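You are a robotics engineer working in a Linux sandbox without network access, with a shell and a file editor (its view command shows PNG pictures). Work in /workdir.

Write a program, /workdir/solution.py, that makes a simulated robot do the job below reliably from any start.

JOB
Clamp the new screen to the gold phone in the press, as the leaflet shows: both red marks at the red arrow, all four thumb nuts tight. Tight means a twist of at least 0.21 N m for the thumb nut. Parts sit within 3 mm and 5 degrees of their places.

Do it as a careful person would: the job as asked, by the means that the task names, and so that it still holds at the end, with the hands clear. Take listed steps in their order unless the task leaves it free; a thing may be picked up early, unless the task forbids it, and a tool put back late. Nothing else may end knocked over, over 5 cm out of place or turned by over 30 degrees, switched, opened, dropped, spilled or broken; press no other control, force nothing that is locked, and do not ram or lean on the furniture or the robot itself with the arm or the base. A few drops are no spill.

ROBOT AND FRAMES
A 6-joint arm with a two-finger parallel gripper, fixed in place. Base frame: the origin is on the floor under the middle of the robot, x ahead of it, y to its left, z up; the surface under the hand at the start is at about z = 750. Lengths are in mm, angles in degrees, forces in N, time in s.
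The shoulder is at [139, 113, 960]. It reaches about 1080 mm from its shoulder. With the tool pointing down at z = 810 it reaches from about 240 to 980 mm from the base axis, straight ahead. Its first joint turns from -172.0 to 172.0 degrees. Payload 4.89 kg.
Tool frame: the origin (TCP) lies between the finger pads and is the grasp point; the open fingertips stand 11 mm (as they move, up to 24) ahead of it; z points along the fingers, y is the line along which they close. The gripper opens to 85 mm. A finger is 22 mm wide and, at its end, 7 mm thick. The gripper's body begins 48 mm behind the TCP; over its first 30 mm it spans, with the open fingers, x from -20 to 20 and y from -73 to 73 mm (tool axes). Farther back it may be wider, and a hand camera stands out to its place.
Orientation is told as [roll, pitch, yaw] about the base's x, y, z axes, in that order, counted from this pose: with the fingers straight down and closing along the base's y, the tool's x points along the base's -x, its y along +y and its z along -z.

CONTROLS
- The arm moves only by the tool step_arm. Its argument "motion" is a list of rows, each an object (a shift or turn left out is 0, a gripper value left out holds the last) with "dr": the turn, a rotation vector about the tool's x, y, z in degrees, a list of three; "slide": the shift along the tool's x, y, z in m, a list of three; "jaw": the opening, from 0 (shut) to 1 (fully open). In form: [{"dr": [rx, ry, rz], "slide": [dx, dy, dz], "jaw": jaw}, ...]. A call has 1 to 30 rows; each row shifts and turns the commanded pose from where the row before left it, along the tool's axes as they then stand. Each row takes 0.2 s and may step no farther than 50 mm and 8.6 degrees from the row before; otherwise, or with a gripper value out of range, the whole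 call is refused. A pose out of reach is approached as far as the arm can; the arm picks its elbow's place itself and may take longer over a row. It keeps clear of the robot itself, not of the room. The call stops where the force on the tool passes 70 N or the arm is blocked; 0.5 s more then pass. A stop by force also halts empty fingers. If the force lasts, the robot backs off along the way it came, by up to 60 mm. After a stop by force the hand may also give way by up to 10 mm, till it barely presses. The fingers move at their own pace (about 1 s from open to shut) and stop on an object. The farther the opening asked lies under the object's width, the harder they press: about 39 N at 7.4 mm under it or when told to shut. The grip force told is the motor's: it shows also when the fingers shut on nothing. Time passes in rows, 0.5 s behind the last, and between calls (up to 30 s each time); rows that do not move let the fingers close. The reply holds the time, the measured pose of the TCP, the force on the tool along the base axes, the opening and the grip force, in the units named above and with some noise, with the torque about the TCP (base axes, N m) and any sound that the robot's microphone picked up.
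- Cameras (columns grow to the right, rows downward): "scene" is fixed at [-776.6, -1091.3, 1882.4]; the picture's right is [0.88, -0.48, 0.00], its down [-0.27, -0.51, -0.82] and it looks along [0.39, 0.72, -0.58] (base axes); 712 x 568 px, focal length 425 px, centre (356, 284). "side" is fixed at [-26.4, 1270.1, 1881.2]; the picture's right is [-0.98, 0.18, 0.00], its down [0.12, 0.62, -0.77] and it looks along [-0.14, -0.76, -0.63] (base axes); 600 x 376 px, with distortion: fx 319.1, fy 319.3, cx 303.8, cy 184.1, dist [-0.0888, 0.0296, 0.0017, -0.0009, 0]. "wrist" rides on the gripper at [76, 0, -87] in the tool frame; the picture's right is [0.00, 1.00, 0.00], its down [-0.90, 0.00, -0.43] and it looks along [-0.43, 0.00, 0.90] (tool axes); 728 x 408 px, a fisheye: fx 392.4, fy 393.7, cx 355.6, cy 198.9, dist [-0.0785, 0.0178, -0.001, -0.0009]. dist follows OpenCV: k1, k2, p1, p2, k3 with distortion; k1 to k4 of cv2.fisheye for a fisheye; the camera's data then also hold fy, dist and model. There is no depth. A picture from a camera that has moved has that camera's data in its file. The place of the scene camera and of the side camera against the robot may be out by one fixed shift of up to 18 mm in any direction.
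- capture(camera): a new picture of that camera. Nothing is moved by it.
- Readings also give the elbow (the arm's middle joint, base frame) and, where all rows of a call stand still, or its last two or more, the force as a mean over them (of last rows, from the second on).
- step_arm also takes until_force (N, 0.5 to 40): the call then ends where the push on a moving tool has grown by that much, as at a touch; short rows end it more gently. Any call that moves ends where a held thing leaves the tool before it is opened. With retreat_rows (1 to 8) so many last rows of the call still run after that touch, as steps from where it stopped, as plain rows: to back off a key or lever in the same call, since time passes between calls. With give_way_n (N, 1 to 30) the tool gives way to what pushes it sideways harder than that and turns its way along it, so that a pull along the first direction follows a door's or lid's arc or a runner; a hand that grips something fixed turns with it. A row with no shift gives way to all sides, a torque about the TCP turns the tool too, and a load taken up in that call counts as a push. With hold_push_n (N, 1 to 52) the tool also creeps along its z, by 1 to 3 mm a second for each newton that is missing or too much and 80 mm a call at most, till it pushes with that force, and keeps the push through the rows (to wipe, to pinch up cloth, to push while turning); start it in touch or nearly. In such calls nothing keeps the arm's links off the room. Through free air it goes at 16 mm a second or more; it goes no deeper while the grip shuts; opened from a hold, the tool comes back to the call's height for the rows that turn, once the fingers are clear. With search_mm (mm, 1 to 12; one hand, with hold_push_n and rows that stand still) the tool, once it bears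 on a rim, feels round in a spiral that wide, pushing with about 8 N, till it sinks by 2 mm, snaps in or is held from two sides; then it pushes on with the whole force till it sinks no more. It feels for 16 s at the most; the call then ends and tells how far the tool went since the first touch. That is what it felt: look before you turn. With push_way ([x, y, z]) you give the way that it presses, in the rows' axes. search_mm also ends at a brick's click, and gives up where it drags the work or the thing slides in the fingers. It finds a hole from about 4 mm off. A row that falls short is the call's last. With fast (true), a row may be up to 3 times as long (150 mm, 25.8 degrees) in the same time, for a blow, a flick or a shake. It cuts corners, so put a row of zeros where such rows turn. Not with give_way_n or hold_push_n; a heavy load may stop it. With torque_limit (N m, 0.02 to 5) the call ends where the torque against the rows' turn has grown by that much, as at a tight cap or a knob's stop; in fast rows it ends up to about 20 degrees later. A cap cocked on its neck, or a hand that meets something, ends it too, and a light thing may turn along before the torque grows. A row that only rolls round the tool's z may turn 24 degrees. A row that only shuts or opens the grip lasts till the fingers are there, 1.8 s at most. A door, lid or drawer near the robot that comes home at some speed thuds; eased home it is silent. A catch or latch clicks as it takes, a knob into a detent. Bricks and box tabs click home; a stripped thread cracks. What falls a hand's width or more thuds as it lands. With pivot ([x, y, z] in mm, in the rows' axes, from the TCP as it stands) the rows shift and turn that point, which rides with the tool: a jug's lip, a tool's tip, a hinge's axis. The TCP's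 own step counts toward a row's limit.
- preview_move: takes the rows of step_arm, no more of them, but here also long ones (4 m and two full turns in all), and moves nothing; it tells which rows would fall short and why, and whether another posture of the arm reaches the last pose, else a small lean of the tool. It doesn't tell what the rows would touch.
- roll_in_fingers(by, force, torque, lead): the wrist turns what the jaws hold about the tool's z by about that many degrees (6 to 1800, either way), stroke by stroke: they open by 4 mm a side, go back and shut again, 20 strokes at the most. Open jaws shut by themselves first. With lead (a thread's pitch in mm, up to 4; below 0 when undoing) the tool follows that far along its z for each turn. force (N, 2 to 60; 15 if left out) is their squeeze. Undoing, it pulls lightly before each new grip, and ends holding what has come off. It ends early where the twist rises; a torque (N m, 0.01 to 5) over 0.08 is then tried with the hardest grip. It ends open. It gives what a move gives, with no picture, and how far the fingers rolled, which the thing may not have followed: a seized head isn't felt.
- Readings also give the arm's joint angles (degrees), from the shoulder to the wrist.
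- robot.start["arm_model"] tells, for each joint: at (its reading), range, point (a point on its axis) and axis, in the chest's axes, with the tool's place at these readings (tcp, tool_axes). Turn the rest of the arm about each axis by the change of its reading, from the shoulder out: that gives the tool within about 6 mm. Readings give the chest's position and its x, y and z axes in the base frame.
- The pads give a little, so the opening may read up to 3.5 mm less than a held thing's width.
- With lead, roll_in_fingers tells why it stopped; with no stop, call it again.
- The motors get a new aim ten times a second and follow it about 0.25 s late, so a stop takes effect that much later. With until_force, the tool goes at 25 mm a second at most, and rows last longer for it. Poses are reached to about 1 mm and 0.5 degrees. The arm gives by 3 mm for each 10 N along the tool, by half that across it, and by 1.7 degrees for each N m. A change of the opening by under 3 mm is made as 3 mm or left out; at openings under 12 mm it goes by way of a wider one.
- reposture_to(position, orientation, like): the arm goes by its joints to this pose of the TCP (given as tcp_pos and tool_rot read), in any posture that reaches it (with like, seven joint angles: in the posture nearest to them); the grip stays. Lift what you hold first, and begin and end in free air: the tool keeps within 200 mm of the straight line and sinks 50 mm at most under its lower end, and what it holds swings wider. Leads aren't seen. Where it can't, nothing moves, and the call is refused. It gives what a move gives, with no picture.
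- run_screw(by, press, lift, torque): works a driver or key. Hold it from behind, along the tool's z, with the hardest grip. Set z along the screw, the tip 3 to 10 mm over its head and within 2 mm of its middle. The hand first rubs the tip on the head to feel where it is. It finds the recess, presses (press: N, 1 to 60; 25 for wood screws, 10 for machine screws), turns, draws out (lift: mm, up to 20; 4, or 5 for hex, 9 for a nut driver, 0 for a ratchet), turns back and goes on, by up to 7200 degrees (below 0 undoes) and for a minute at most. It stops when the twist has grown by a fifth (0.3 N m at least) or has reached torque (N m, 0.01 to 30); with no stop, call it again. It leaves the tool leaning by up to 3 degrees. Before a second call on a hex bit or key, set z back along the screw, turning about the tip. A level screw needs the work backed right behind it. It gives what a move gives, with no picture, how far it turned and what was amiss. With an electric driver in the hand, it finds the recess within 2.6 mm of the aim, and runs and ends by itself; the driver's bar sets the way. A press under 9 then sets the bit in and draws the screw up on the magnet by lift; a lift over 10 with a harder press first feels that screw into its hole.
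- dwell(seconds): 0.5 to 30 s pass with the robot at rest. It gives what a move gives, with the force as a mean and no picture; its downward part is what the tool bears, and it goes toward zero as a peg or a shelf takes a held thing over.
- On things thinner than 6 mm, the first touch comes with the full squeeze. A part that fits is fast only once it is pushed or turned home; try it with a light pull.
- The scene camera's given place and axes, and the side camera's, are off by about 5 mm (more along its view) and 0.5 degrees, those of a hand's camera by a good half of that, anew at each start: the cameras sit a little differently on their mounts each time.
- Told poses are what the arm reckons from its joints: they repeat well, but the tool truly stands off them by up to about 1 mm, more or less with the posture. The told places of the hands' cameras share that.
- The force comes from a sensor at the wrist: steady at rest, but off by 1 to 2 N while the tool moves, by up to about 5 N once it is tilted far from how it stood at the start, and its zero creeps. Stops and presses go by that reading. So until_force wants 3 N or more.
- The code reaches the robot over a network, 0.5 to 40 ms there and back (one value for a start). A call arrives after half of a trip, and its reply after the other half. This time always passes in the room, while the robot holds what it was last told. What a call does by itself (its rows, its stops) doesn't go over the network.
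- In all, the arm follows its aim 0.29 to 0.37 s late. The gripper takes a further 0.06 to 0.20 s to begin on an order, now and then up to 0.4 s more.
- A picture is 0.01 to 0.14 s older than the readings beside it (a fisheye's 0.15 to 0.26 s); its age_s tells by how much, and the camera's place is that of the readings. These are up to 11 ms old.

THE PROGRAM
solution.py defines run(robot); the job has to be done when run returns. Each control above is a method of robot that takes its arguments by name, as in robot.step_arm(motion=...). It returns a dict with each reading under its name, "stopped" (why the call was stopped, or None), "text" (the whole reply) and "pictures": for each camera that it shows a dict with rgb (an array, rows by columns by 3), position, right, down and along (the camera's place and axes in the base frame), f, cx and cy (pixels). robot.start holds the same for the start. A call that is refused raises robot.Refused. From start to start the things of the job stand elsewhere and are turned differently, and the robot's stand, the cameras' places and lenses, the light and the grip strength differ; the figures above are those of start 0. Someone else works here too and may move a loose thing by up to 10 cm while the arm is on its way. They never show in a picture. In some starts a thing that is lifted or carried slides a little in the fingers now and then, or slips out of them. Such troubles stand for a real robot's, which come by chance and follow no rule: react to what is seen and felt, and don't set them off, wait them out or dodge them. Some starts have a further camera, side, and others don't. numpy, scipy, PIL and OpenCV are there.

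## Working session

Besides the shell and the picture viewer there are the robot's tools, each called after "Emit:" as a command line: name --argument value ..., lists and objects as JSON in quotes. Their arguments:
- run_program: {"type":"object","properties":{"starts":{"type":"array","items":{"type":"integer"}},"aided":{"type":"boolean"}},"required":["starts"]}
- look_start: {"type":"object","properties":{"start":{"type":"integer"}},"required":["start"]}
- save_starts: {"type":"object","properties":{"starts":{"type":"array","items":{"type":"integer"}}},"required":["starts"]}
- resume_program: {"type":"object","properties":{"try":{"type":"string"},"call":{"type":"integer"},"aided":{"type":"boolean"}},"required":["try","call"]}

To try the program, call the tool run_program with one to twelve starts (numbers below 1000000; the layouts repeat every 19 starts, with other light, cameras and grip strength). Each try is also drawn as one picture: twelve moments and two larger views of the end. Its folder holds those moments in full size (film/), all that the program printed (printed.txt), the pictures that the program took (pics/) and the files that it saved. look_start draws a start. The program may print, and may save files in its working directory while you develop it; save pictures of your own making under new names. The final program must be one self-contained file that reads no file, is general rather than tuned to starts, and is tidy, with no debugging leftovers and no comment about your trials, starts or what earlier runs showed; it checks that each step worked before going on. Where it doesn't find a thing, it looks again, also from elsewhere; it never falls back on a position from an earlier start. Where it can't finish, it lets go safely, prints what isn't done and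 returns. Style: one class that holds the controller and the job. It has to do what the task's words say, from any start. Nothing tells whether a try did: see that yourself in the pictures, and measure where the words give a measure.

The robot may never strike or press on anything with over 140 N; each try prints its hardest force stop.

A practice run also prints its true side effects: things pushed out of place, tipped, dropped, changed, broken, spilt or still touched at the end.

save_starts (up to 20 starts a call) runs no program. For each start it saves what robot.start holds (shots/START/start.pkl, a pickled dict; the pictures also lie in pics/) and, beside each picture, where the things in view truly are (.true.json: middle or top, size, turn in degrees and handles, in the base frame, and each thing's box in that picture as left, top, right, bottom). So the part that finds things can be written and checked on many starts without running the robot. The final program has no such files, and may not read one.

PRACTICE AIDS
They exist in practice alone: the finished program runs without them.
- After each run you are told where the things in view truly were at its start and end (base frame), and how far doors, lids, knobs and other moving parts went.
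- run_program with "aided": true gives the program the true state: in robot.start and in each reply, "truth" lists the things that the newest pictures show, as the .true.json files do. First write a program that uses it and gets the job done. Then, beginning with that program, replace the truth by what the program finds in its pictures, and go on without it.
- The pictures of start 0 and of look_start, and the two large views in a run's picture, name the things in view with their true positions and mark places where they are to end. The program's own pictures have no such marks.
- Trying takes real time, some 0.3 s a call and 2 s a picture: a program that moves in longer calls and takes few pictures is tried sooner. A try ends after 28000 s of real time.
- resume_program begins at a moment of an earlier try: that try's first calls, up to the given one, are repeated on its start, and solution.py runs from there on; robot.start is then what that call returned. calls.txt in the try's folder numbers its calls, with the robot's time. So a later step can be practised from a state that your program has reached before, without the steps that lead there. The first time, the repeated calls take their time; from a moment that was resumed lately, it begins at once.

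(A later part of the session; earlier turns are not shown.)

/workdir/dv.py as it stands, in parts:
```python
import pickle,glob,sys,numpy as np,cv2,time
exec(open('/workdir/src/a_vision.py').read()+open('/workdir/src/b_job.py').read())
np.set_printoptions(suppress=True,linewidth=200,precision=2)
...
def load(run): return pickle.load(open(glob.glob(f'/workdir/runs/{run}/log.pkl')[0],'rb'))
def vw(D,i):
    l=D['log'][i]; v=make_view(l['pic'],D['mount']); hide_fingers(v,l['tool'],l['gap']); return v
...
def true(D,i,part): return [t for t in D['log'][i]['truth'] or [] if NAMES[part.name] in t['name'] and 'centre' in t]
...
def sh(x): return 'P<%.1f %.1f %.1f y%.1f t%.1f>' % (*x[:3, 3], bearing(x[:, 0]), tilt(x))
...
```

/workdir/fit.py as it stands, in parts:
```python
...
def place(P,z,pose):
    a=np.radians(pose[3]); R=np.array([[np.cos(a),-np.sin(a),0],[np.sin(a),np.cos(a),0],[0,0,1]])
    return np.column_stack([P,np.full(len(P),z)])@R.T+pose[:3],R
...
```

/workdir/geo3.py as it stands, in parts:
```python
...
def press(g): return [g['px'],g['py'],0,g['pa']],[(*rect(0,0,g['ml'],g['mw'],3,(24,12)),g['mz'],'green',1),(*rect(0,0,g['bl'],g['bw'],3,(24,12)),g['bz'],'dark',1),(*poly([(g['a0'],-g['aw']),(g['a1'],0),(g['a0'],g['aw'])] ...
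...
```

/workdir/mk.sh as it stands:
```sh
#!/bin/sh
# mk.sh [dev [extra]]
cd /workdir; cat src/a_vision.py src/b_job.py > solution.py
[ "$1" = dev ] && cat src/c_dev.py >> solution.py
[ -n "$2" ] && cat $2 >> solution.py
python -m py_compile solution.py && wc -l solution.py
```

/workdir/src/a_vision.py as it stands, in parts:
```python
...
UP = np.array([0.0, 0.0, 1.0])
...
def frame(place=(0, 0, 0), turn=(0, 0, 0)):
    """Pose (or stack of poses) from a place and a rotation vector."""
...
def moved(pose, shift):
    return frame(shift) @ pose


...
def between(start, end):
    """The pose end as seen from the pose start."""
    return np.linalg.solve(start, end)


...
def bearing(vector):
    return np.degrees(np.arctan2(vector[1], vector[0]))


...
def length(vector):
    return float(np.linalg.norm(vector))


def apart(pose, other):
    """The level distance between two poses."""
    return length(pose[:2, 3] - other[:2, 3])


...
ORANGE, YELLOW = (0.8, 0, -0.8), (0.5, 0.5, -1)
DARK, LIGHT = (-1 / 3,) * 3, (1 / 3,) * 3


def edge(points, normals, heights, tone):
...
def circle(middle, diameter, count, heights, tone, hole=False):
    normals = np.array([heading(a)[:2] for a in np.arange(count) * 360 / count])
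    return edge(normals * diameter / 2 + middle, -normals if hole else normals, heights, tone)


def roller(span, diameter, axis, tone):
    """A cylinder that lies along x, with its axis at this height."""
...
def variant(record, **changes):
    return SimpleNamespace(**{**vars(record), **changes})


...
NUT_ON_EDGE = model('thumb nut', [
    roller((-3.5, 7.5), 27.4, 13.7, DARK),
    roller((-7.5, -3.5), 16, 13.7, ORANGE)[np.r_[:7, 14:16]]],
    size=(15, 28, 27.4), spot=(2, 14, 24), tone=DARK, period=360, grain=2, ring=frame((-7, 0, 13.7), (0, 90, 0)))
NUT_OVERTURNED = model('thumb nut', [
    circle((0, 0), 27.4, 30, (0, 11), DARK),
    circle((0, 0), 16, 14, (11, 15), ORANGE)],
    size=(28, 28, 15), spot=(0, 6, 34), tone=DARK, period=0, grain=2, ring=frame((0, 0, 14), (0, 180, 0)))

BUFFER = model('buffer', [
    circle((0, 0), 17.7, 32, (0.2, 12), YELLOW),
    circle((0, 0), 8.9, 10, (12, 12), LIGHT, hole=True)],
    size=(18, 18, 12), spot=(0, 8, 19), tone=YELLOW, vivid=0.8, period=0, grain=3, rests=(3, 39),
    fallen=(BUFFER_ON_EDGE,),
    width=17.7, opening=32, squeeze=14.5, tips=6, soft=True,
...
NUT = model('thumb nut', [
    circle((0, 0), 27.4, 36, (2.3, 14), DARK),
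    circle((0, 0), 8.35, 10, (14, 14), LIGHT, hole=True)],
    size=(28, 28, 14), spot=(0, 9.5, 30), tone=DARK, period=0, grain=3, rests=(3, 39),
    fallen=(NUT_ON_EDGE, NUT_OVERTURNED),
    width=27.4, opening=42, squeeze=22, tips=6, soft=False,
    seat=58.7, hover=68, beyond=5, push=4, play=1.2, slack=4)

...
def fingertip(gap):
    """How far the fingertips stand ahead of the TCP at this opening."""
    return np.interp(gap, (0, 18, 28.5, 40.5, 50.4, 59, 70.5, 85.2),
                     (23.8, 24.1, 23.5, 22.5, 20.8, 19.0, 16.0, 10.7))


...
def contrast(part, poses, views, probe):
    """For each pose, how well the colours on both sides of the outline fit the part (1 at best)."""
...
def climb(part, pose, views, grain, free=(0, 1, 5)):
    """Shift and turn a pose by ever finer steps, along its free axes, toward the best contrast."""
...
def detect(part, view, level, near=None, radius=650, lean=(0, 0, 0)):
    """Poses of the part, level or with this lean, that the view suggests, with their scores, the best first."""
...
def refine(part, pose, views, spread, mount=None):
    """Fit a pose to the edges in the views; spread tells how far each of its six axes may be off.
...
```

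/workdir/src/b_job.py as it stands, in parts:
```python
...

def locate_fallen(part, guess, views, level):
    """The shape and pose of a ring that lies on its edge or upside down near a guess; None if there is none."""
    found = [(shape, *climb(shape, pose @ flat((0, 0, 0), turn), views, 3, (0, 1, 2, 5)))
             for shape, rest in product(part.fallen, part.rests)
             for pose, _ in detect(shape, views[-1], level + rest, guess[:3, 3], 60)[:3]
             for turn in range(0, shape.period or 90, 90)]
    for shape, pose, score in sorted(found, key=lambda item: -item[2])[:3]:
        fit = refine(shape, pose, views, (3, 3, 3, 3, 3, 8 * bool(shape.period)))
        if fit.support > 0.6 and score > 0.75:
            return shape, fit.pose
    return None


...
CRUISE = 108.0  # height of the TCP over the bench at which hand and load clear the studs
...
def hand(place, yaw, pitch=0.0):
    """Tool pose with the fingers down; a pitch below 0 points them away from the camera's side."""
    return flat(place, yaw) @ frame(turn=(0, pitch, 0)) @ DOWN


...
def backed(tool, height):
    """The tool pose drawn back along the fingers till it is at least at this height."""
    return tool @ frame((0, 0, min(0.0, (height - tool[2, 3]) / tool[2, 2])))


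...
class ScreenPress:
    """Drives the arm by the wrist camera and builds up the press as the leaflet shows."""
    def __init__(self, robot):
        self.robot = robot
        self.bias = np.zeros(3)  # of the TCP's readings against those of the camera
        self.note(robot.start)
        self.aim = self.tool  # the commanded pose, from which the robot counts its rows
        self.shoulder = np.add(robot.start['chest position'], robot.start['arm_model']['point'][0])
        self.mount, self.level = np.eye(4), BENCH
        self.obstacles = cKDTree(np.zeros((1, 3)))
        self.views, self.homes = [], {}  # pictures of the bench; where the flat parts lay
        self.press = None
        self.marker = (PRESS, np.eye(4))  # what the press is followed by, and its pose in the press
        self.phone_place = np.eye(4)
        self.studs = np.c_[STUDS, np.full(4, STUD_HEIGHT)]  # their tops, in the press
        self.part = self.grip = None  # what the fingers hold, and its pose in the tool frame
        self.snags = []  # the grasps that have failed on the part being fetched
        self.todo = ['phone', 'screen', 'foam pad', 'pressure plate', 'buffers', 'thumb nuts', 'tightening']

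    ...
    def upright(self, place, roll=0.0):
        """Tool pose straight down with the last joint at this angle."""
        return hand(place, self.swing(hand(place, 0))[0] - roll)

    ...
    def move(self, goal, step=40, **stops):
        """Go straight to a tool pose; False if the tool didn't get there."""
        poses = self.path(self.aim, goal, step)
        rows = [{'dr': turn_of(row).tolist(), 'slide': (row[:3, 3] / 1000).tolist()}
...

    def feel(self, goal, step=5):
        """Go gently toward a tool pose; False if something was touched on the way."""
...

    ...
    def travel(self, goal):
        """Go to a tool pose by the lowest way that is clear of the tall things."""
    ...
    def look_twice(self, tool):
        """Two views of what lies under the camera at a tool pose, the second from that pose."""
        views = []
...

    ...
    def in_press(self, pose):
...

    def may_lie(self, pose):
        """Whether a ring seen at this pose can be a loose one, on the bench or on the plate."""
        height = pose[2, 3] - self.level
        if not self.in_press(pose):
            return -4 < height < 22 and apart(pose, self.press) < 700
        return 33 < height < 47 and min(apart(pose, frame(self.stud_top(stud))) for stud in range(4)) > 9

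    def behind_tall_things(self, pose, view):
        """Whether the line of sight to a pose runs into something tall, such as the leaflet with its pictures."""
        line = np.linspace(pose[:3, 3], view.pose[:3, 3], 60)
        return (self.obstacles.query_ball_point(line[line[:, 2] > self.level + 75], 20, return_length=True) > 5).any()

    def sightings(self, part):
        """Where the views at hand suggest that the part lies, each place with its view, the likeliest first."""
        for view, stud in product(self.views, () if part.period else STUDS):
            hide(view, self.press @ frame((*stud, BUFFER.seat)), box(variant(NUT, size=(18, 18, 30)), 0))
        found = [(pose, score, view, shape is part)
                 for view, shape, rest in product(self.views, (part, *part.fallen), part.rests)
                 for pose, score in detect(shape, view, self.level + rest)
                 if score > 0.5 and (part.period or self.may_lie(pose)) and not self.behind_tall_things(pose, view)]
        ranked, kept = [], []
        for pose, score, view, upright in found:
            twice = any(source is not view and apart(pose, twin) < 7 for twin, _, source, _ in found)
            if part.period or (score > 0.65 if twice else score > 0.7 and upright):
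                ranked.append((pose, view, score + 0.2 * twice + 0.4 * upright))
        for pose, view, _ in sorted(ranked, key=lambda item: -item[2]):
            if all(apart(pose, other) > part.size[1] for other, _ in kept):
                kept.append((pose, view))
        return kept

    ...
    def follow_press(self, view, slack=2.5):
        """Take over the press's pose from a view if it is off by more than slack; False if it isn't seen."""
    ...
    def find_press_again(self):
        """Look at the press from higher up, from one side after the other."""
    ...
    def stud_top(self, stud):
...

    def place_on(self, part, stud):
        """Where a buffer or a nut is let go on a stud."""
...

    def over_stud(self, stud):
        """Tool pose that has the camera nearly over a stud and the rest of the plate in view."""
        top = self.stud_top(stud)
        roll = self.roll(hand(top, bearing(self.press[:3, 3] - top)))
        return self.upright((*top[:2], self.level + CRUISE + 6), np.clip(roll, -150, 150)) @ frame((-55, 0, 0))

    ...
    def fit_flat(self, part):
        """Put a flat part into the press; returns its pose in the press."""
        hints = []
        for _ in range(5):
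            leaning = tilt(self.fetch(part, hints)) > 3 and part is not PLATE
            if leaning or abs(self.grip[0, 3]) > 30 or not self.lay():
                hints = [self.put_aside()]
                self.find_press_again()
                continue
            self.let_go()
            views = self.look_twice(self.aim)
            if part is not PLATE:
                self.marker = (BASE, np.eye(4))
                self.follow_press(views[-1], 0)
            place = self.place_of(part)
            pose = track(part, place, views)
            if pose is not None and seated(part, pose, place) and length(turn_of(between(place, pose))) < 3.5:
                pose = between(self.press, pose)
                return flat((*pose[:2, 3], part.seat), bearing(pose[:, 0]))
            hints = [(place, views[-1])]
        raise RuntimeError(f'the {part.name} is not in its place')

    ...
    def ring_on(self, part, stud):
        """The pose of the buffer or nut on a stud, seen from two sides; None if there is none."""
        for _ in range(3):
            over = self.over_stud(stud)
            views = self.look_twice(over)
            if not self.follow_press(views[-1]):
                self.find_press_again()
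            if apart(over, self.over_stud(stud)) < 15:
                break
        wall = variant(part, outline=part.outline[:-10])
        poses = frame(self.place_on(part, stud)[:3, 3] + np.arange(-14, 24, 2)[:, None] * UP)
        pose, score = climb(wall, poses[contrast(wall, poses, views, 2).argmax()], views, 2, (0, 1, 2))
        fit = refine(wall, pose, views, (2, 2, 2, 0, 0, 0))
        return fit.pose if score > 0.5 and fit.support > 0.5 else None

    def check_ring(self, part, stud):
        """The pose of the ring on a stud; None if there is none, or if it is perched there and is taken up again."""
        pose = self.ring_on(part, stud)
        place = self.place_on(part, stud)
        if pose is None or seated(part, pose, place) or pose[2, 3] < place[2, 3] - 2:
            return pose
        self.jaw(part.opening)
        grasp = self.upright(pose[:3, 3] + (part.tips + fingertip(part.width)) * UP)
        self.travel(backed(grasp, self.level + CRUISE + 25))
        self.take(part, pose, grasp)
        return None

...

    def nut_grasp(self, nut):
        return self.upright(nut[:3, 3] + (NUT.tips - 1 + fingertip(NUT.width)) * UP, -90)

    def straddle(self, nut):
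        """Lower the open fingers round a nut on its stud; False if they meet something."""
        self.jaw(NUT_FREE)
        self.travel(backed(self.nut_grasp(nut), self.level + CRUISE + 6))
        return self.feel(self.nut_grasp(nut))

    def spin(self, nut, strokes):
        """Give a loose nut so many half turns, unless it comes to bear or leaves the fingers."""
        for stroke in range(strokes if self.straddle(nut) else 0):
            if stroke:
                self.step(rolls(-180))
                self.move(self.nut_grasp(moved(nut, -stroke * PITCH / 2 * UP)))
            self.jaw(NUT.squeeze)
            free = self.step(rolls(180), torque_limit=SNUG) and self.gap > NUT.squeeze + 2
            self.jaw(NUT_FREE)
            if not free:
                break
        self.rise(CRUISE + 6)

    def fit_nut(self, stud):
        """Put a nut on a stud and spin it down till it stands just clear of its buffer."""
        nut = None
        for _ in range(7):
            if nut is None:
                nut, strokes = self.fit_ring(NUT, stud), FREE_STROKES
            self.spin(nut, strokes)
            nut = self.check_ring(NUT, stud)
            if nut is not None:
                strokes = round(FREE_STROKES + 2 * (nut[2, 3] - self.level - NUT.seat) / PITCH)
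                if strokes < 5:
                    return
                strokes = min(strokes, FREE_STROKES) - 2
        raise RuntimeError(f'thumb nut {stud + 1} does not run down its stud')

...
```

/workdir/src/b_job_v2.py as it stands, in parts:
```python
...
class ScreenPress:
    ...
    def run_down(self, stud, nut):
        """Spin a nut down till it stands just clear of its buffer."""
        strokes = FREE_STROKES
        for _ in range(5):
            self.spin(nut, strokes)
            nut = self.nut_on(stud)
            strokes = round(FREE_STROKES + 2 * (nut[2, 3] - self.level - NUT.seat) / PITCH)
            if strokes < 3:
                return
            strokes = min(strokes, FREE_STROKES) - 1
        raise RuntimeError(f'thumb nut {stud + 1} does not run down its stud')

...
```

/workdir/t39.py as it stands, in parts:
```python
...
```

```bash
cd /workdir && for r in 050_start61 050_start66; do n=$(grep -n "^ *set_down.*-> False" runs/$r/trace.txt | cut -d: -f1); for k in $n; do echo $r $k; sed -n "$((k-5)),$((k))p" runs/$r/trace.txt | grep -v "\. refine" | cut -c1-250; done; done
```

```text
050_start61 240
      check_grip  -> True gap 15.8 f2 grip [-0.38  0.   29.84] [ 0.  -0.2  0. ] at P<670.4 -320.8 817.1 y171.1 t0.1> TRUE[[671.0, -321.0] z[817.0, 830.0] y56 t1] #64
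      push False T<670.0 -320.6 826.5 y171.1 t0.2> gap 16.5 TRUE[[670.0, -321.0] z[801.0, 814.0] y59 t0]
      search T<671.6 -319.8 812.1 y170.6 t0.3> F [0.3, -0.3, 2.5] T 0.02 gap 16.5 4.1 stopped in row 3: it sank and bears again, or is held from two sides; the commanded pose is now the measured one TRUE[[671.0, -320.0] z[788.0, 800.0] y58 t0] time_s
      push True T<671.6 -319.8 812.2 y170.6 t0.2> gap 16.5 TRUE[[671.0, -320.0] z[788.0, 800.0] y58 t0]
    set_down (P<670.0 -320.1 788.7 y171.0 t0.0>) -> False T<671.6 -319.8 812.2 y170.6 t0.2> F[0.1, -0.5, 2.0]TRUE[[671.0, -320.0] z[788.0, 800.0] y58 t0]
050_start66 42
      check_grip  -> True gap 58.9 f18 grip [ 0.08 -0.18 22.76] [-0.24 -0.77 -0.14] at P<341.7 576.0 779.2 y89.7 t0.6> TRUE[[342.0, 576.0] z[777.0, 788.0] y90 t1] #24
      push False T<342.3 575.3 800.3 y89.3 t0.3> gap 58.9 TRUE[[343.0, 575.0] z[775.0, 786.0] y89 t1]
      check_grip  -> True gap 58.9 f18 grip [ 0.32 -0.48 23.1 ] [-0.19 -0.75 -0.14] at P<342.7 574.7 777.7 y89.3 t0.1> TRUE[[343.0, 575.0] z[776.0, 786.0] y89 t0] #25
    set_down (P<342.1 575.1 766.1 y89.3 t0.0>) -> False T<342.8 575.2 804.3 y89.3 t0.9> F[-0.4, -0.2, -1.0]TRUE[[343.0, 575.0] z[780.0, 789.0] y89 t0]
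050_start66 421
        check_grip  -> True gap 27.3 f19 grip [-0.47  0.   29.63] [ 0.  -0.1  0. ] at P<381.9 503.0 819.0 y120.7 t0.3> TRUE[[383.0, 502.0] z[819.0, 834.0] y-47 t0] #100
        push False T<382.0 501.9 840.3 y120.7 t0.2> gap 26.9 TRUE[[381.0, 504.0] z[810.0, 828.0] y-30 t5]
        search T<382.4 502.7 834.2 y120.7 t0.6> F [-0.9, -0.7, 1.9] T 0.03 gap 26.1 17.1 stopped in row 3: it sank and bears again, or is held from two sides; the commanded pose is now the measured one TRUE[[382.0, 504.0] z[809.0, 824.0] y-38 t0] tim
        push True T<382.4 502.7 834.2 y120.6 t0.6> gap 26.1 TRUE[[382.0, 504.0] z[809.0, 824.0] y-38 t0]
      set_down (P<381.9 502.6 809.4 y120.6 t0.0>) -> False T<382.4 502.7 834.2 y120.6 t0.6> F[-0.5, -0.4, 1.6]TRUE[[382.0, 504.0] z[809.0, 824.0] y-38 t0]
```

```bash
cd /workdir && python - <<'E'
def sub(f,pairs):
    s=open(f).read()
    for a,b in pairs:
        assert s.count(a)==1,(a,s.count(a))
        s=s.replace(a,b)
    open(f,'w').write(s)
sub('src/a_vision.py',[
("DARK, LIGHT = (-1 / 3,) * 3, (1 / 3,) * 3\n","DARK, LIGHT = (-1 / 3,) * 3, (1 / 3,) * 3\nSOOT = (0, -0.3, -0.7)  # dark, even against blue that lies in shade\n"),
("roller((-3.5, 7.5), 27.4, 13.7, DARK),","roller((-3.5, 7.5), 27.4, 13.7, SOOT),"),
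("spot=(2, 14, 24), tone=DARK, period=360, grain=2, ring=frame((-7, 0, 13.7), (0, 90, 0)))","spot=(2, 14, 24), tone=SOOT, period=360, grain=2, ring=frame((-7, 0, 13.7), (0, 90, 0)))"),
("circle((0, 0), 27.4, 30, (0, 11), DARK),","circle((0, 0), 27.4, 30, (0, 11), SOOT),"),
("spot=(0, 6, 34), tone=DARK,","spot=(0, 6, 34), tone=SOOT,"),
("""    circle((0, 0), 27.4, 36, (2.3, 14), DARK),
    circle((0, 0), 8.35, 10, (14, 14), LIGHT, hole=True)],
    size=(28, 28, 14), spot=(0, 9.5, 30), tone=DARK,""","""    circle((0, 0), 27.4, 36, (4, 15), SOOT),
    circle((0, 0), 8.1, 10, (15, 15), LIGHT, hole=True)],
    size=(28, 28, 15), spot=(0, 10, 30), tone=SOOT,"""),
("seat=58.7, hover=68, beyond=5, push=4, play=1.2, slack=4)","seat=58.7, hover=68, beyond=5, push=4, play=1.2, slack=2)"),
])
sub('src/b_job.py',[
("ranked.append((pose, view, score + 0.2 * twice + 0.4 * upright))","ranked.append((pose, view, score + 0.2 * twice + 0.4 * upright + self.in_press(pose)))"),
("""    def over_stud(self, stud):
        \"\"\"Tool pose that has the camera nearly over a stud and the rest of the plate in view.\"\"\"
        top = self.stud_top(stud)
        roll = self.roll(hand(top, bearing(self.press[:3, 3] - top)))
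""","""    def over_stud(self, stud, turn=0):
        \"\"\"Tool pose that has the camera nearly over a stud and the rest of the plate in view.\"\"\"
        top = self.stud_top(stud)
        roll = self.roll(hand(top, bearing(self.press[:3, 3] - top) + turn))
"""),
("""        \"\"\"The pose of the buffer or nut on a stud, seen from two sides; None if there is none.\"\"\"
        for _ in range(3):
            over = self.over_stud(stud)
            views = self.look_twice(over)
            if not self.follow_press(views[-1]):
                self.find_press_again()
            if apart(over, self.over_stud(stud)) < 15:
                break
        wall = variant(part, outline=part.outline[:-10])
        poses = frame(self.place_on(part, stud)[:3, 3] + np.arange(-14, 24, 2)[:, None] * UP)
        pose, score = climb(wall, poses[contrast(wall, poses, views, 2).argmax()], views, 2, (0, 1, 2))
        fit = refine(wall, pose, views, (2, 2, 2, 0, 0, 0))
        return fit.pose if score > 0.5 and fit.support > 0.5 else None
""","""        \"\"\"The pose of the buffer or nut on a stud; None if there is none to be seen from any side.\"\"\"
        for turn in (0, 45, -45):
            views = self.look_twice(self.over_stud(stud, turn))
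            if not self.follow_press(views[-1]):
                self.find_press_again()
                continue
            pose = locate_threaded(part, self.place_on(part, stud), views)
            if pose is not None:
                return pose
            self.views += views  # they may show where it has fallen
        return None

    def stud_grasp(self, part, pose):
        return self.upright(pose[:3, 3] + (part.tips + fingertip(part.width)) * UP, -90)
"""),
("        grasp = self.upright(pose[:3, 3] + (part.tips + fingertip(part.width)) * UP)\n","        grasp = self.stud_grasp(part, pose)\n"),
("""    def nut_grasp(self, nut):
        return self.upright(nut[:3, 3] + (NUT.tips - 1 + fingertip(NUT.width)) * UP, -90)

""",""),
("""        self.travel(backed(self.nut_grasp(nut), self.level + CRUISE + 6))
        return self.feel(self.nut_grasp(nut))
""","""        self.travel(backed(self.stud_grasp(NUT, nut), self.level + CRUISE + 6))
        return self.feel(self.stud_grasp(NUT, nut))
"""),
("self.move(self.nut_grasp(moved(nut,","self.move(self.stud_grasp(NUT, moved(nut,"),
("if strokes < 5:","if strokes < 3:"),
("def locate_fallen(","""def locate_threaded(part, place, views):
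    \"\"\"The pose of a ring on or over the stud at a place, from two views; None if it isn't there.\"\"\"
    wall = variant(part, outline=part.outline[:-10])  # without the hole, which the stud fills
    poses = frame(place[:3, 3] + list(product((-3, 0, 3), (-3, 0, 3), range(-14, 24, 2))))
    pose, score = climb(wall, poses[contrast(wall, poses, views, 2).argmax()], views, 2, (0, 1, 2))
    fit = refine(wall, pose, views, (2, 2, 2, 0, 0, 0))
    return fit.pose if score > 0.5 and fit.support > 0.5 else None


def locate_fallen("""),
])
E
cat > t41.py <<'E'
import re
from dv import *
class R: pass
def job(D,l):
    j=ScreenPress.__new__(ScreenPress); j.level=D['level']; j.press=l['press']; j.studs=D['studs']; j.obstacles=cKDTree(D['cloud']); return j
# strays on the plate
for f in sorted(glob.glob('runs/04[0-9]_*/log.pkl')+glob.glob('runs/050_*/log.pkl')):
    run=f.split('/')[1]; D=load(run); L=D['log']; done=0
    for i in range(1,len(L)):
        l=L[i]
        if l['press'] is None or l['part'] or abs(length((l['tool']-L[i-1]['tool'])[:3,3])-55)>2 or done>1: continue
        j=job(D,l)
        for part in (NUT,BUFFER):
            T=[t for t in true(D,i,part) if 785<t['centre'][2]<808 and j.in_press(frame(t['centre'])) and min(apart(frame(t['centre']),frame(j.stud_top(k))) for k in range(4))>9]
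            if T and min(apart(l['tool'],frame(j.stud_top(k))) for k in range(4))<62:
                done+=1; j.views=[vw(D,i-1),vw(D,i)]
                S=[p for p,v in j.sightings(part) if j.in_press(p)]
                print(run,i,part.name,[(t['centre'],t['tilt']) for t in T],[sh(p) for p in S], (lambda r: r and (r[0].size,sh(r[1])))(locate_fallen(part,frame(T[0]['centre']),[vw(D,i-1),vw(D,i)],j.level)))
E
time python t41.py
```

```text
050_start63 83 thumb nut [([599.0, -323.0, 802.0], 90)] ['P<561.9 -341.9 788.6 y-180.0 t0.0>'] ((15, 28, 27.4), 'P<599.9 -322.8 789.3 y-159.9 t2.0>')
050_start63 90 thumb nut [([599.0, -323.0, 802.0], 90)] ['P<558.1 -345.9 788.6 y83.0 t0.0>'] ((15, 28, 27.4), 'P<595.8 -324.0 789.9 y20.4 t3.0>')
050_start71 107 thumb nut [([663.0, -325.0, 797.0], 180)] ['P<663.3 -325.4 788.7 y0.0 t0.0>'] ((28, 28, 15), 'P<662.3 -324.4 788.3 y2.7 t3.5>')
050_start71 114 thumb nut [([663.0, -325.0, 797.0], 180)] ['P<663.2 -325.8 788.7 y0.0 t0.0>'] ((28, 28, 15), 'P<662.8 -324.5 789.3 y29.6 t5.3>')
real	0m15.382s
user	0m11.325s
sys	0m3.001s
```

```bash
cd /workdir && cat > ed.py <<'E'
def sub(f,pairs):
    s=open(f).read()
    for a,b in pairs:
        assert s.count(a)==1,(a,s.count(a))
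        s=s.replace(a,b)
    open(f,'w').write(s)
E
python - <<'E'
from ed import sub
sub('src/b_job.py',[
("        return 33 < height < 47 and min(apart(pose, frame(self.stud_top(stud))) for stud in range(4)) > 9\n",
"""        place = between(self.press, pose)[:2, 3]
        on_handle = (abs(place) < (34, 13)).all()
        return 33 < height < 47 and not on_handle and min(length(place - stud) for stud in STUDS) > 9
"""),
("product(self.views, () if part.period else STUDS):","product(self.views, STUDS[:self.served]):"),
("        self.part = self.grip = None  # what","        self.served = 0  # so many studs carry a ring of the kind being fitted\n        self.part = self.grip = None  # what"),
("""        hints = []
        for _ in range(8):
""","""        hints, self.served = [], stud
        for _ in range(8):
"""),
])
E
sed -i 's/j.obstacles=cKDTree/j.served=0; j.obstacles=cKDTree/' t41.py; python t41.py
```

```text
050_start63 83 thumb nut [([599.0, -323.0, 802.0], 90)] [] ((15, 28, 27.4), 'P<599.9 -322.8 789.3 y-159.9 t2.0>')
050_start63 90 thumb nut [([599.0, -323.0, 802.0], 90)] [] ((15, 28, 27.4), 'P<595.8 -324.0 789.9 y20.4 t3.0>')
050_start71 107 thumb nut [([663.0, -325.0, 797.0], 180)] ['P<663.3 -325.4 788.7 y0.0 t0.0>'] ((28, 28, 15), 'P<662.3 -324.4 788.3 y2.7 t3.5>')
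050_start71 114 thumb nut [([663.0, -325.0, 797.0], 180)] ['P<663.2 -325.8 788.7 y0.0 t0.0>', 'P<690.0 -241.1 788.7 y0.0 t0.0>'] ((28, 28, 15), 'P<662.8 -324.5 789.3 y29.6 t5.3>')
```

```bash
cd /workdir && python - <<'E'
from dv import *
D=load('050_start63')
for i in (82,83):
    v=vw(D,i)
    for shape in (NUT,*NUT.fallen):
        print(i,shape.size,[(sh(p),round(s,2)) for p,s in detect(shape,v,D['level']+39) if apart(p,frame((599,-323,0)))<25])
E
```

```text
82 (28, 28, 15) [('P<595.7 -323.7 788.6 y0.0 t0.0>', np.float64(0.74))]
82 (15, 28, 27.4) [('P<596.1 -324.6 788.6 y30.0 t0.0>', np.float64(0.92))]
82 (28, 28, 15) [('P<592.5 -326.0 788.6 y0.0 t0.0>', np.float64(0.72))]
83 (28, 28, 15) [('P<600.6 -323.3 788.6 y0.0 t0.0>', np.float64(0.4))]
83 (15, 28, 27.4) [('P<600.5 -322.6 788.6 y-159.0 t0.0>', np.float64(0.95))]
83 (28, 28, 15) [('P<599.5 -323.4 788.6 y0.0 t0.0>', np.float64(0.59))]
```

```bash
cd /workdir && python - <<'E'
from ed import sub
sub('src/b_job.py',[
("""        return (self.obstacles.query_ball_point(line[line[:, 2] > self.level + 75], 20, return_length=True) > 5).any()
""","""        counts = self.obstacles.query_ball_point(line[line[:, 2] > self.level + 75], 20, return_length=True)
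        return (counts > 5).any() and not self.in_press(pose)
"""),
])
E
python t41.py; python t39.py | head -1; ./mk.sh dev; awk 'length>120' src/a_vision.py src/b_job.py
```

```text
050_start63 83 thumb nut [([599.0, -323.0, 802.0], 90)] ['P<595.7 -323.7 788.6 y0.0 t0.0>'] ((15, 28, 27.4), 'P<599.9 -322.8 789.3 y-159.9 t2.0>')
050_start63 90 thumb nut [([599.0, -323.0, 802.0], 90)] ['P<597.0 -323.0 788.6 y24.0 t0.0>'] ((15, 28, 27.4), 'P<595.8 -324.0 789.9 y20.4 t3.0>')
050_start71 107 thumb nut [([663.0, -325.0, 797.0], 180)] ['P<663.3 -325.4 788.7 y0.0 t0.0>'] ((28, 28, 15), 'P<662.3 -324.4 788.3 y2.7 t3.5>')
050_start71 114 thumb nut [([663.0, -325.0, 797.0], 180)] ['P<663.2 -325.8 788.7 y0.0 t0.0>', 'P<690.0 -241.1 788.7 y0.0 t0.0>'] ((28, 28, 15), 'P<662.8 -324.5 789.3 y29.6 t5.3>')
226 [0.35 0.64 0.89 0.93] false >.5 36 >.65 0 >.7 0 true<.65 13
1469 solution.py
```

Emit:
run_program --starts '[72,73,74,75,76,77,78,79,80,81,82,83]' --aided true

```text
start 72: the simulator could not run this start; take another

start 73: the simulator could not run this start; take another

start 74: the program ran to its end; ended at 1665 s after 1258 calls; force stops 0; side effects: none; picture: runs/057_start74/film.png
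truly, at the start (base frame, mm): press base middle [551.0, -252.0, 781.0], turned -88.0 degrees; gold phone body middle [470.0, -128.0, 770.0], turned -93.0 degrees; new screen middle [475.0, -38.0, 767.0], turned -93.0 degrees; orange foam pad middle [598.0, -89.0, 770.0], turned -3.0 degrees; blue pressure plate middle [558.0, -390.0, 764.0], turned -88.0 degrees; yellow buffer middle [402.0, -299.0, 756.0], turned -18.0 degrees; yellow buffer middle [772.0, -572.0, 756.0], turned -41.0 degrees; yellow buffer middle [329.0, -574.0, 756.0], turned 155.0 degrees; thumb nut middle [337.0, -519.0, 757.0], turned -98.0 degrees; thumb nut middle [523.0, -554.0, 763.0], turned -90.0 degrees; thumb nut middle [581.0, -469.0, 760.0], turned -68.0 degrees; thumb nut middle [699.0, -493.0, 757.0], turned 46.0 degrees; plywood peg board middle [551.0, -527.0, 755.0], turned -90.0 degrees; sim reader middle [511.0, -641.0, 765.0], turned -92.0 degrees; shield can middle [567.0, -643.0, 764.0], turned -92.0 degrees; vibration motor middle [509.0, -703.0, 765.0], turned -92.0 degrees
truly, at the end (base frame, mm): press base middle [550.0, -252.0, 781.0], turned -88.0 degrees; gold phone body middle [551.0, -253.0, 770.0], turned -88.0 degrees; new screen middle [551.0, -253.0, 774.0], turned -89.0 degrees; orange foam pad middle [551.0, -253.0, 779.0], turned 92.0 degrees; blue pressure plate middle [551.0, -252.0, 797.0], turned -89.0 degrees; yellow buffer middle [623.0, -291.0, 795.0], turned -167.0 degrees; yellow buffer middle [622.0, -209.0, 795.0], turned -12.0 degrees; yellow buffer middle [477.0, -213.0, 795.0], turned -18.0 degrees; yellow buffer middle [480.0, -295.0, 795.0], turned -102.0 degrees; thumb nut middle [477.0, -213.0, 809.0], turned -69.0 degrees; thumb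 nut middle [480.0, -295.0, 809.0], turned 1.0 degrees; thumb nut middle [624.0, -291.0, 809.0], turned 168.0 degrees; thumb nut middle [621.0, -209.0, 809.0], turned -102.0 degrees; ribbed plywood board middle [522.0, -90.0, 758.0], turned -91.0 degrees; plywood peg board middle [551.0, -527.0, 755.0], turned -90.0 degrees; press leaflet middle [837.0, -295.0, 883.0], turned -90.0 degrees
The screen is clamped to the phone.
END t=1665 real=2900 cpu=171

start 75: the program ran to its end; ended at 1634 s after 1248 calls; force stops 0; side effects: none; picture: runs/057_start75/film.png
truly, at the start (base frame, mm): press base middle [587.0, -241.0, 781.0], turned -98.0 degrees; gold phone body middle [451.0, -86.0, 770.0], turned -102.0 degrees; new screen middle [470.0, 2.0, 767.0], turned -102.0 degrees; orange foam pad middle [582.0, -68.0, 770.0], turned -12.0 degrees; blue pressure plate middle [560.0, -402.0, 764.0], turned -90.0 degrees; yellow buffer middle [371.0, -264.0, 756.0], turned 177.0 degrees; yellow buffer middle [422.0, -559.0, 756.0], turned -88.0 degrees; yellow buffer middle [328.0, -368.0, 756.0], turned -43.0 degrees; yellow buffer middle [543.0, -491.0, 762.0], turned -10.0 degrees; thumb nut middle [465.0, -554.0, 763.0], turned -90.0 degrees; thumb nut middle [523.0, -569.0, 764.0], turned -143.0 degrees; thumb nut middle [643.0, -541.0, 764.0], turned -114.0 degrees; thumb nut middle [692.0, -481.0, 757.0], turned -106.0 degrees; plywood peg board middle [551.0, -527.0, 755.0], turned -90.0 degrees; press leaflet middle [836.0, -172.0, 883.0], turned -90.0 degrees; ribbed plywood board middle [506.0, -52.0, 758.0], turned -102.0 degrees
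truly, at the end (base frame, mm): press base middle [587.0, -241.0, 781.0], turned -99.0 degrees; gold phone body middle [586.0, -242.0, 770.0], turned -99.0 degrees; new screen middle [586.0, -242.0, 774.0], turned -99.0 degrees; orange foam pad middle [586.0, -241.0, 779.0], turned 81.0 degrees; blue pressure plate middle [587.0, -241.0, 797.0], turned -99.0 degrees; yellow buffer middle [664.0, -212.0, 795.0], turned -136.0 degrees; yellow buffer middle [651.0, -293.0, 795.0], turned 110.0 degrees; thumb nut middle [522.0, -190.0, 809.0], turned -79.0 degrees; thumb nut middle [509.0, -271.0, 809.0], turned 103.0 degrees; thumb nut middle [664.0, -212.0, 809.0], turned 56.0 degrees; thumb nut middle [651.0, -293.0, 809.0], turned 11.0 degrees; ribbed plywood board middle [506.0, -52.0, 758.0], turned -102.0 degrees; press leaflet middle [836.0, -172.0, 883.0], turned -90.0 degrees; plywood peg board middle [551.0, -527.0, 755.0], turned -90.0 degrees; pink cloth middle [445.0, 158.0, 772.0], its own corners [[403.0, 258.0, 751.0], [405.0, 172.0, 751.0], [507.0, 58.0, 751.0], [511.0, 187.0, 751.0]], 24% lying open
The screen is clamped to the phone.
END t=1634 real=2988 cpu=163

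start 76: the program ran to its end; ended at 1661 s after 1276 calls; force stops 0; side effects: none; picture: runs/057_start76/film.png
truly, at the start (base frame, mm): press base middle [605.0, -148.0, 781.0], turned -82.0 degrees; gold phone body middle [557.0, -7.0, 770.0], turned -85.0 degrees; new screen middle [549.0, 83.0, 767.0], turned -85.0 degrees; orange foam pad middle [677.0, 48.0, 770.0], turned 5.0 degrees; blue pressure plate middle [595.0, -302.0, 764.0], turned -90.0 degrees; yellow buffer middle [740.0, -394.0, 756.0], turned -109.0 degrees; yellow buffer middle [615.0, -394.0, 762.0], turned -26.0 degrees; yellow buffer middle [427.0, -110.0, 756.0], turned 132.0 degrees; yellow buffer middle [408.0, -249.0, 756.0], turned 0.0 degrees; thumb nut middle [511.0, -421.0, 763.0], turned 89.0 degrees; thumb nut middle [573.0, -454.0, 763.0], turned -90.0 degrees; thumb nut middle [630.0, -454.0, 763.0], turned -90.0 degrees; thumb nut middle [833.0, -491.0, 757.0], turned -172.0 degrees; ribbed plywood board middle [600.0, 42.0, 758.0], turned -85.0 degrees; pink cloth middle [495.0, 258.0, 772.0], its own corners [[453.0, 358.0, 751.0], [455.0, 272.0, 751.0], [557.0, 158.0, 751.0], [561.0, 288.0, 751.0]], 24% lying open
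truly, at the end (base frame, mm): press base middle [604.0, -148.0, 781.0], turned -83.0 degrees; gold phone body middle [604.0, -148.0, 770.0], turned -83.0 degrees; new screen middle [604.0, -148.0, 774.0], turned -83.0 degrees; orange foam pad middle [605.0, -148.0, 779.0], turned 97.0 degrees; blue pressure plate middle [605.0, -148.0, 797.0], turned -83.0 degrees; yellow buffer middle [681.0, -180.0, 795.0], turned -8.0 degrees; thumb nut middle [528.0, -116.0, 809.0], turned 111.0 degrees; thumb nut middle [538.0, -198.0, 809.0], turned 9.0 degrees; thumb nut middle [671.0, -99.0, 809.0], turned 130.0 degrees; thumb nut middle [681.0, -180.0, 809.0], turned -32.0 degrees; ribbed plywood board middle [600.0, 42.0, 758.0], turned -85.0 degrees; plywood peg board middle [601.0, -427.0, 755.0], turned -90.0 degrees; press leaflet middle [886.0, -220.0, 883.0], turned -92.0 degrees; pink cloth middle [495.0, 258.0, 772.0], its own corners [[453.0, 358.0, 751.0], [455.0, 272.0, 751.0], [557.0, 158.0, 751.0], [561.0, 288.0, 751.0]], 24% lying open
The screen is clamped to the phone.
END t=1660 real=2958 cpu=176

start 77: the simulator could not run this start; take another

start 78: the simulator could not run this start; take another

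start 79: the simulator could not run this start; take another

start 80: the program ran to its end; ended at 1534 s after 1186 calls; force stops 0; side effects: none; picture: runs/057_start80/film.png
truly, at the start (base frame, mm): press base middle [593.0, -292.0, 781.0], turned -81.0 degrees; gold phone body middle [525.0, -168.0, 770.0], turned -89.0 degrees; new screen middle [524.0, -78.0, 767.0], turned -89.0 degrees; orange foam pad middle [650.0, -121.0, 770.0], turned 1.0 degrees; blue pressure plate middle [584.0, -434.0, 764.0], turned -90.0 degrees; yellow buffer middle [374.0, -451.0, 756.0], turned -44.0 degrees; yellow buffer middle [382.0, -296.0, 756.0], turned 141.0 degrees; yellow buffer middle [406.0, -357.0, 756.0], turned -171.0 degrees; yellow buffer middle [452.0, -371.0, 756.0], turned 124.0 degrees; thumb nut middle [461.0, -541.0, 763.0], turned -23.0 degrees; thumb nut middle [501.0, -590.0, 763.0], turned -90.0 degrees; thumb nut middle [611.0, -612.0, 763.0], turned 90.0 degrees; thumb nut middle [769.0, -605.0, 757.0], turned -175.0 degrees; pink cloth middle [445.0, 108.0, 772.0], its own corners [[403.0, 208.0, 751.0], [405.0, 122.0, 751.0], [507.0, 8.0, 751.0], [511.0, 137.0, 751.0]], 24% lying open; ribbed plywood board middle [572.0, -122.0, 758.0], turned -89.0 degrees
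truly, at the end (base frame, mm): press base middle [593.0, -291.0, 781.0], turned -81.0 degrees; gold phone body middle [594.0, -292.0, 770.0], turned -81.0 degrees; new screen middle [594.0, -291.0, 774.0], turned -81.0 degrees; orange foam pad middle [592.0, -292.0, 779.0], turned 99.0 degrees; blue pressure plate middle [593.0, -292.0, 797.0], turned -81.0 degrees; yellow buffer middle [670.0, -320.0, 795.0], turned -173.0 degrees; thumb nut middle [670.0, -320.0, 809.0], turned -162.0 degrees; thumb nut middle [528.0, -343.0, 809.0], turned 12.0 degrees; thumb nut middle [658.0, -239.0, 809.0], turned -20.0 degrees; thumb nut middle [515.0, -262.0, 809.0], turned 17.0 degrees; ribbed plywood board middle [572.0, -122.0, 758.0], turned -89.0 degrees; press leaflet middle [827.0, -358.0, 883.0], turned -92.0 degrees; plywood peg board middle [529.0, -563.0, 755.0], turned -90.0 degrees; pink cloth middle [445.0, 108.0, 772.0], its own corners [[403.0, 208.0, 751.0], [405.0, 122.0, 751.0], [507.0, 8.0, 751.0], [511.0, 137.0, 751.0]], 24% lying open
The screen is clamped to the phone.
END t=1534 real=2110 cpu=124

start 81: the simulator could not run this start; take another

start 82: the program ran to its end; ended at 1698 s after 1289 calls; force stops 0; side effects: none; picture: runs/057_start82/film.png
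truly, at the start (base frame, mm): press base middle [540.0, -342.0, 781.0], turned -100.0 degrees; gold phone body middle [507.0, -199.0, 770.0], turned -97.0 degrees; new screen middle [518.0, -110.0, 767.0], turned -97.0 degrees; orange foam pad middle [636.0, -169.0, 770.0], turned -7.0 degrees; blue pressure plate middle [569.0, -481.0, 764.0], turned -90.0 degrees; yellow buffer middle [419.0, -445.0, 756.0], turned 35.0 degrees; yellow buffer middle [694.0, -404.0, 756.0], turned 88.0 degrees; thumb nut middle [488.0, -630.0, 763.0], turned -90.0 degrees; thumb nut middle [545.0, -630.0, 763.0], turned -90.0 degrees; thumb nut middle [625.0, -608.0, 763.0], turned -132.0 degrees; thumb nut middle [731.0, -686.0, 757.0], turned 100.0 degrees; pink cloth middle [445.0, 58.0, 772.0], its own corners [[403.0, 158.0, 751.0], [405.0, 72.0, 751.0], [507.0, -42.0, 751.0], [511.0, 88.0, 751.0]], 24% lying open; ribbed plywood board middle [559.0, -160.0, 758.0], turned -97.0 degrees; caddy leaflet middle [767.0, 360.0, 883.0], turned -90.0 degrees; grey cleaning caddy middle [416.0, 369.0, 766.0], turned -90.0 degrees
truly, at the end (base frame, mm): press base middle [539.0, -341.0, 781.0], turned -100.0 degrees; gold phone body middle [539.0, -341.0, 770.0], turned -100.0 degrees; new screen middle [539.0, -341.0, 774.0], turned -100.0 degrees; orange foam pad middle [539.0, -342.0, 779.0], turned 80.0 degrees; blue pressure plate middle [538.0, -342.0, 797.0], turned -100.0 degrees; yellow buffer middle [603.0, -394.0, 795.0], turned -85.0 degrees; thumb nut middle [618.0, -314.0, 809.0], turned 157.0 degrees; thumb nut middle [603.0, -395.0, 809.0], turned 125.0 degrees; thumb nut middle [461.0, -369.0, 809.0], turned -117.0 degrees; thumb nut middle [476.0, -288.0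, 809.0], turned 73.0 degrees; ribbed plywood board middle [559.0, -160.0, 758.0], turned -97.0 degrees; plywood peg board middle [573.0, -603.0, 755.0], turned -90.0 degrees; press leaflet middle [826.0, -421.0, 883.0], turned -92.0 degrees; pink cloth middle [445.0, 58.0, 772.0], its own corners [[403.0, 158.0, 751.0], [405.0, 72.0, 751.0], [507.0, -42.0, 751.0], [511.0, 88.0, 751.0]], 24% lying open
The screen is clamped to the phone.
END t=1698 real=2878 cpu=187

start 83: the program ran to its end; ended at 1782 s after 1255 calls; force stops 0; side effects: none; picture: runs/057_start83/film.png
truly, at the start (base frame, mm): press base middle [640.0, -248.0, 781.0], turned -92.0 degrees; gold phone body middle [505.0, -94.0, 770.0], turned -97.0 degrees; new screen middle [516.0, -4.0, 767.0], turned -97.0 degrees; orange foam pad middle [635.0, -64.0, 770.0], turned -7.0 degrees; blue pressure plate middle [390.0, -254.0, 764.0], turned 79.0 degrees; yellow buffer middle [681.0, -344.0, 756.0], turned -65.0 degrees; yellow buffer middle [435.0, -494.0, 756.0], turned -109.0 degrees; thumb nut middle [492.0, -393.0, 757.0], turned 132.0 degrees; thumb nut middle [573.0, -554.0, 763.0], turned -90.0 degrees; thumb nut middle [641.0, -550.0, 764.0], turned -117.0 degrees; thumb nut middle [671.0, -494.0, 763.0], turned -91.0 degrees; ribbed plywood board middle [557.0, -55.0, 758.0], turned -97.0 degrees; plywood peg board middle [601.0, -527.0, 755.0], turned -90.0 degrees
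truly, at the end (base frame, mm): press base middle [640.0, -248.0, 781.0], turned -92.0 degrees; gold phone body middle [641.0, -248.0, 770.0], turned -92.0 degrees; new screen middle [641.0, -248.0, 774.0], turned -92.0 degrees; orange foam pad middle [640.0, -247.0, 779.0], turned 88.0 degrees; blue pressure plate middle [641.0, -248.0, 797.0], turned 88.0 degrees; yellow buffer middle [711.0, -291.0, 795.0], turned 7.0 degrees; thumb nut middle [713.0, -210.0, 809.0], turned -42.0 degrees; thumb nut middle [710.0, -291.0, 809.0], turned 145.0 degrees; thumb nut middle [566.0, -286.0, 809.0], turned -36.0 degrees; thumb nut middle [569.0, -204.0, 809.0], turned -89.0 degrees; ribbed plywood board middle [557.0, -55.0, 758.0], turned -97.0 degrees; press leaflet middle [878.0, -228.0, 883.0], turned -93.0 degrees; plywood peg board middle [601.0, -527.0, 755.0], turned -90.0 degrees; pink cloth middle [495.0, 158.0, 772.0], its own corners [[453.0, 258.0, 751.0], [455.0, 172.0, 751.0], [557.0, 58.0, 751.0], [561.0, 187.0, 751.0]], 24% lying open
The screen is clamped to the phone.
END t=1782 real=3125 cpu=160
```

```bash
cd /workdir; ls -d runs/057_* ; for s in 72 73 77 78 79 81; do echo "== $s"; ls -la runs/057_start$s 2>&1 | head -12; tail -2 runs/057_start$s/trace.txt 2>/dev/null | cut -c1-200; done; df -h /workdir /tmp | cat; free -m; du -sh runs; pgrep -af python | head
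```

```text
runs/057_start72
runs/057_start73
runs/057_start74
runs/057_start75
runs/057_start76
runs/057_start77
runs/057_start78
runs/057_start79
runs/057_start80
runs/057_start81
runs/057_start82
runs/057_start83
== 72
total 256
drwxr-xr-x   4 agent agent  4096 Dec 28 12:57 .
drwxr-xr-x 160 agent agent  4096 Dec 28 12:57 ..
drwxr-xr-x   2 agent agent 69632 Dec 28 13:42 .link
drwxr-xr-x   2 agent agent 12288 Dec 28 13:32 pics
-rw-r--r--   1 agent agent     0 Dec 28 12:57 printed.txt
-rw-r--r--   1 agent agent 76122 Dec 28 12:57 solution.py
-rw-r--r--   1 agent agent 83829 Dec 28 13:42 trace.txt
    nudge T<745.8 -233.3 830.8 y41.1 t0.2> F [-0.2, -1.2, 0.3] T 0.21 gap 26.0 16.1  TRUE[[746.0, -232.0] z[801.0, 816.0] y-72 t0] 
    nudge T<745.8 -233.3 830.8 y38.7 t0.1> F [-0.4, -1.2, 0.2] T 0.28 gap 26.0 17.1  TRUE[[746.0, -232.0] z[801.0, 816.0] y-74 t0] 
== 73
total 252
drwxr-xr-x   4 agent agent  4096 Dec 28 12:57 .
drwxr-xr-x 160 agent agent  4096 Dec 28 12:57 ..
drwxr-xr-x   2 agent agent 69632 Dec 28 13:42 .link
drwxr-xr-x   2 agent agent 12288 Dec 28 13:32 pics
-rw-r--r--   1 agent agent     0 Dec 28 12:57 printed.txt
-rw-r--r--   1 agent agent 76122 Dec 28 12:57 solution.py
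-rw-r--r--   1 agent agent 78381 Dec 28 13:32 trace.txt
      . refine thumb nut sup 0.94 seen 1.00 sc 0.93 P<451.6 -241.5 799.9 y0.0 t0.0>
    ring_on (thumb nut 1) -> P<451.6 -241.5 799.9 y0.0 t0.0> 
== 77
total 252
drwxr-xr-x   4 agent agent  4096 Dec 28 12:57 .
drwxr-xr-x 160 agent agent  4096 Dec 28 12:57 ..
drwxr-xr-x   2 agent agent 69632 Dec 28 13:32 .link
drwxr-xr-x   2 agent agent 12288 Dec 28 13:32 pics
-rw-r--r--   1 agent agent     0 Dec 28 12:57 printed.txt
-rw-r--r--   1 agent agent 76122 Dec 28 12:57 solution.py
-rw-r--r--   1 agent agent 80464 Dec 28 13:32 trace.txt
    nudge T<525.8 -195.2 830.3 y30.0 t0.1> F [-0.8, 0.4, 0.4] T 0.44 gap 28.1 41.2  TRUE[[525.0, -195.0] z[801.0, 816.0] y-18 t0] 
  ease (3 0.34 180 21) -> (0.43 7.50) 
== 78
total 252
drwxr-xr-x   4 agent agent  4096 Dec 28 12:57 .
drwxr-xr-x 160 agent agent  4096 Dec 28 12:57 ..
drwxr-xr-x   2 agent agent 69632 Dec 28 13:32 .link
drwxr-xr-x   2 agent agent 12288 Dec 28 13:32 pics
-rw-r--r--   1 agent agent     0 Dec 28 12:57 printed.txt
-rw-r--r--   1 agent agent 76122 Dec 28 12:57 solution.py
-rw-r--r--   1 agent agent 78037 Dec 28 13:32 trace.txt
    ring_on (thumb nut 1) -> P<623.5 -145.8 801.6 y0.0 t0.0> 
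    feel (T<623.5 -145.8 831.2 y62.2 t0.0>) -> True T<623.3 -145.4 831.4 y62.2 t0.2> F[0.7, -0.9, 1.2]
== 79
total 256
drwxr-xr-x   4 agent agent  4096 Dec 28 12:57 .
drwxr-xr-x 160 agent agent  4096 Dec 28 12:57 ..
drwxr-xr-x   2 agent agent 69632 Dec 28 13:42 .link
drwxr-xr-x   2 agent agent 12288 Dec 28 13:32 pics
-rw-r--r--   1 agent agent     0 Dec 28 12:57 printed.txt
-rw-r--r--   1 agent agent 76122 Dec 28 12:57 solution.py
-rw-r--r--   1 agent agent 85112 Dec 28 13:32 trace.txt
    ring_on (thumb nut 3) -> P<593.6 -305.1 800.4 y0.0 t0.0> 
    feel (T<593.6 -305.1 830.0 y47.7 t0.0>) -> True T<593.8 -305.4 830.0 y47.4 t0.0> F[-0.3, -0.3, -0.6]
== 81
total 256
drwxr-xr-x   4 agent agent  4096 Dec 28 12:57 .
drwxr-xr-x 160 agent agent  4096 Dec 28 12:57 ..
drwxr-xr-x   2 agent agent 69632 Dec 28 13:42 .link
drwxr-xr-x   2 agent agent 12288 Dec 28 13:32 pics
-rw-r--r--   1 agent agent     0 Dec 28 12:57 printed.txt
-rw-r--r--   1 agent agent 76122 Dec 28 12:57 solution.py
-rw-r--r--   1 agent agent 81968 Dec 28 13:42 trace.txt
    nudge T<494.1 -136.0 829.5 y48.4 t0.1> F [0.4, -1.1, 0.0] T 0.13 gap 26.0 21.7  TRUE[[493.0, -136.0] z[801.0, 816.0] y-111 t0] 
    nudge T<494.1 -136.0 829.5 y45.8 t0.1> F [0.7, -1.4, 0.3] T 0.2 gap 26.0 22.1  TRUE[[493.0, -136.0] z[801.0, 816.0] y-113 t0] 
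Filesystem      Size  Used Avail Use% Mounted on
/dev/vda        252G   21G   61G  26% /
/dev/vda        252G   21G   61G  26% /
               total        used        free      shared  buff/cache   available
Mem:            3984         323        3723          13         124        3661
Swap:              0           0           0
19G	runs
```

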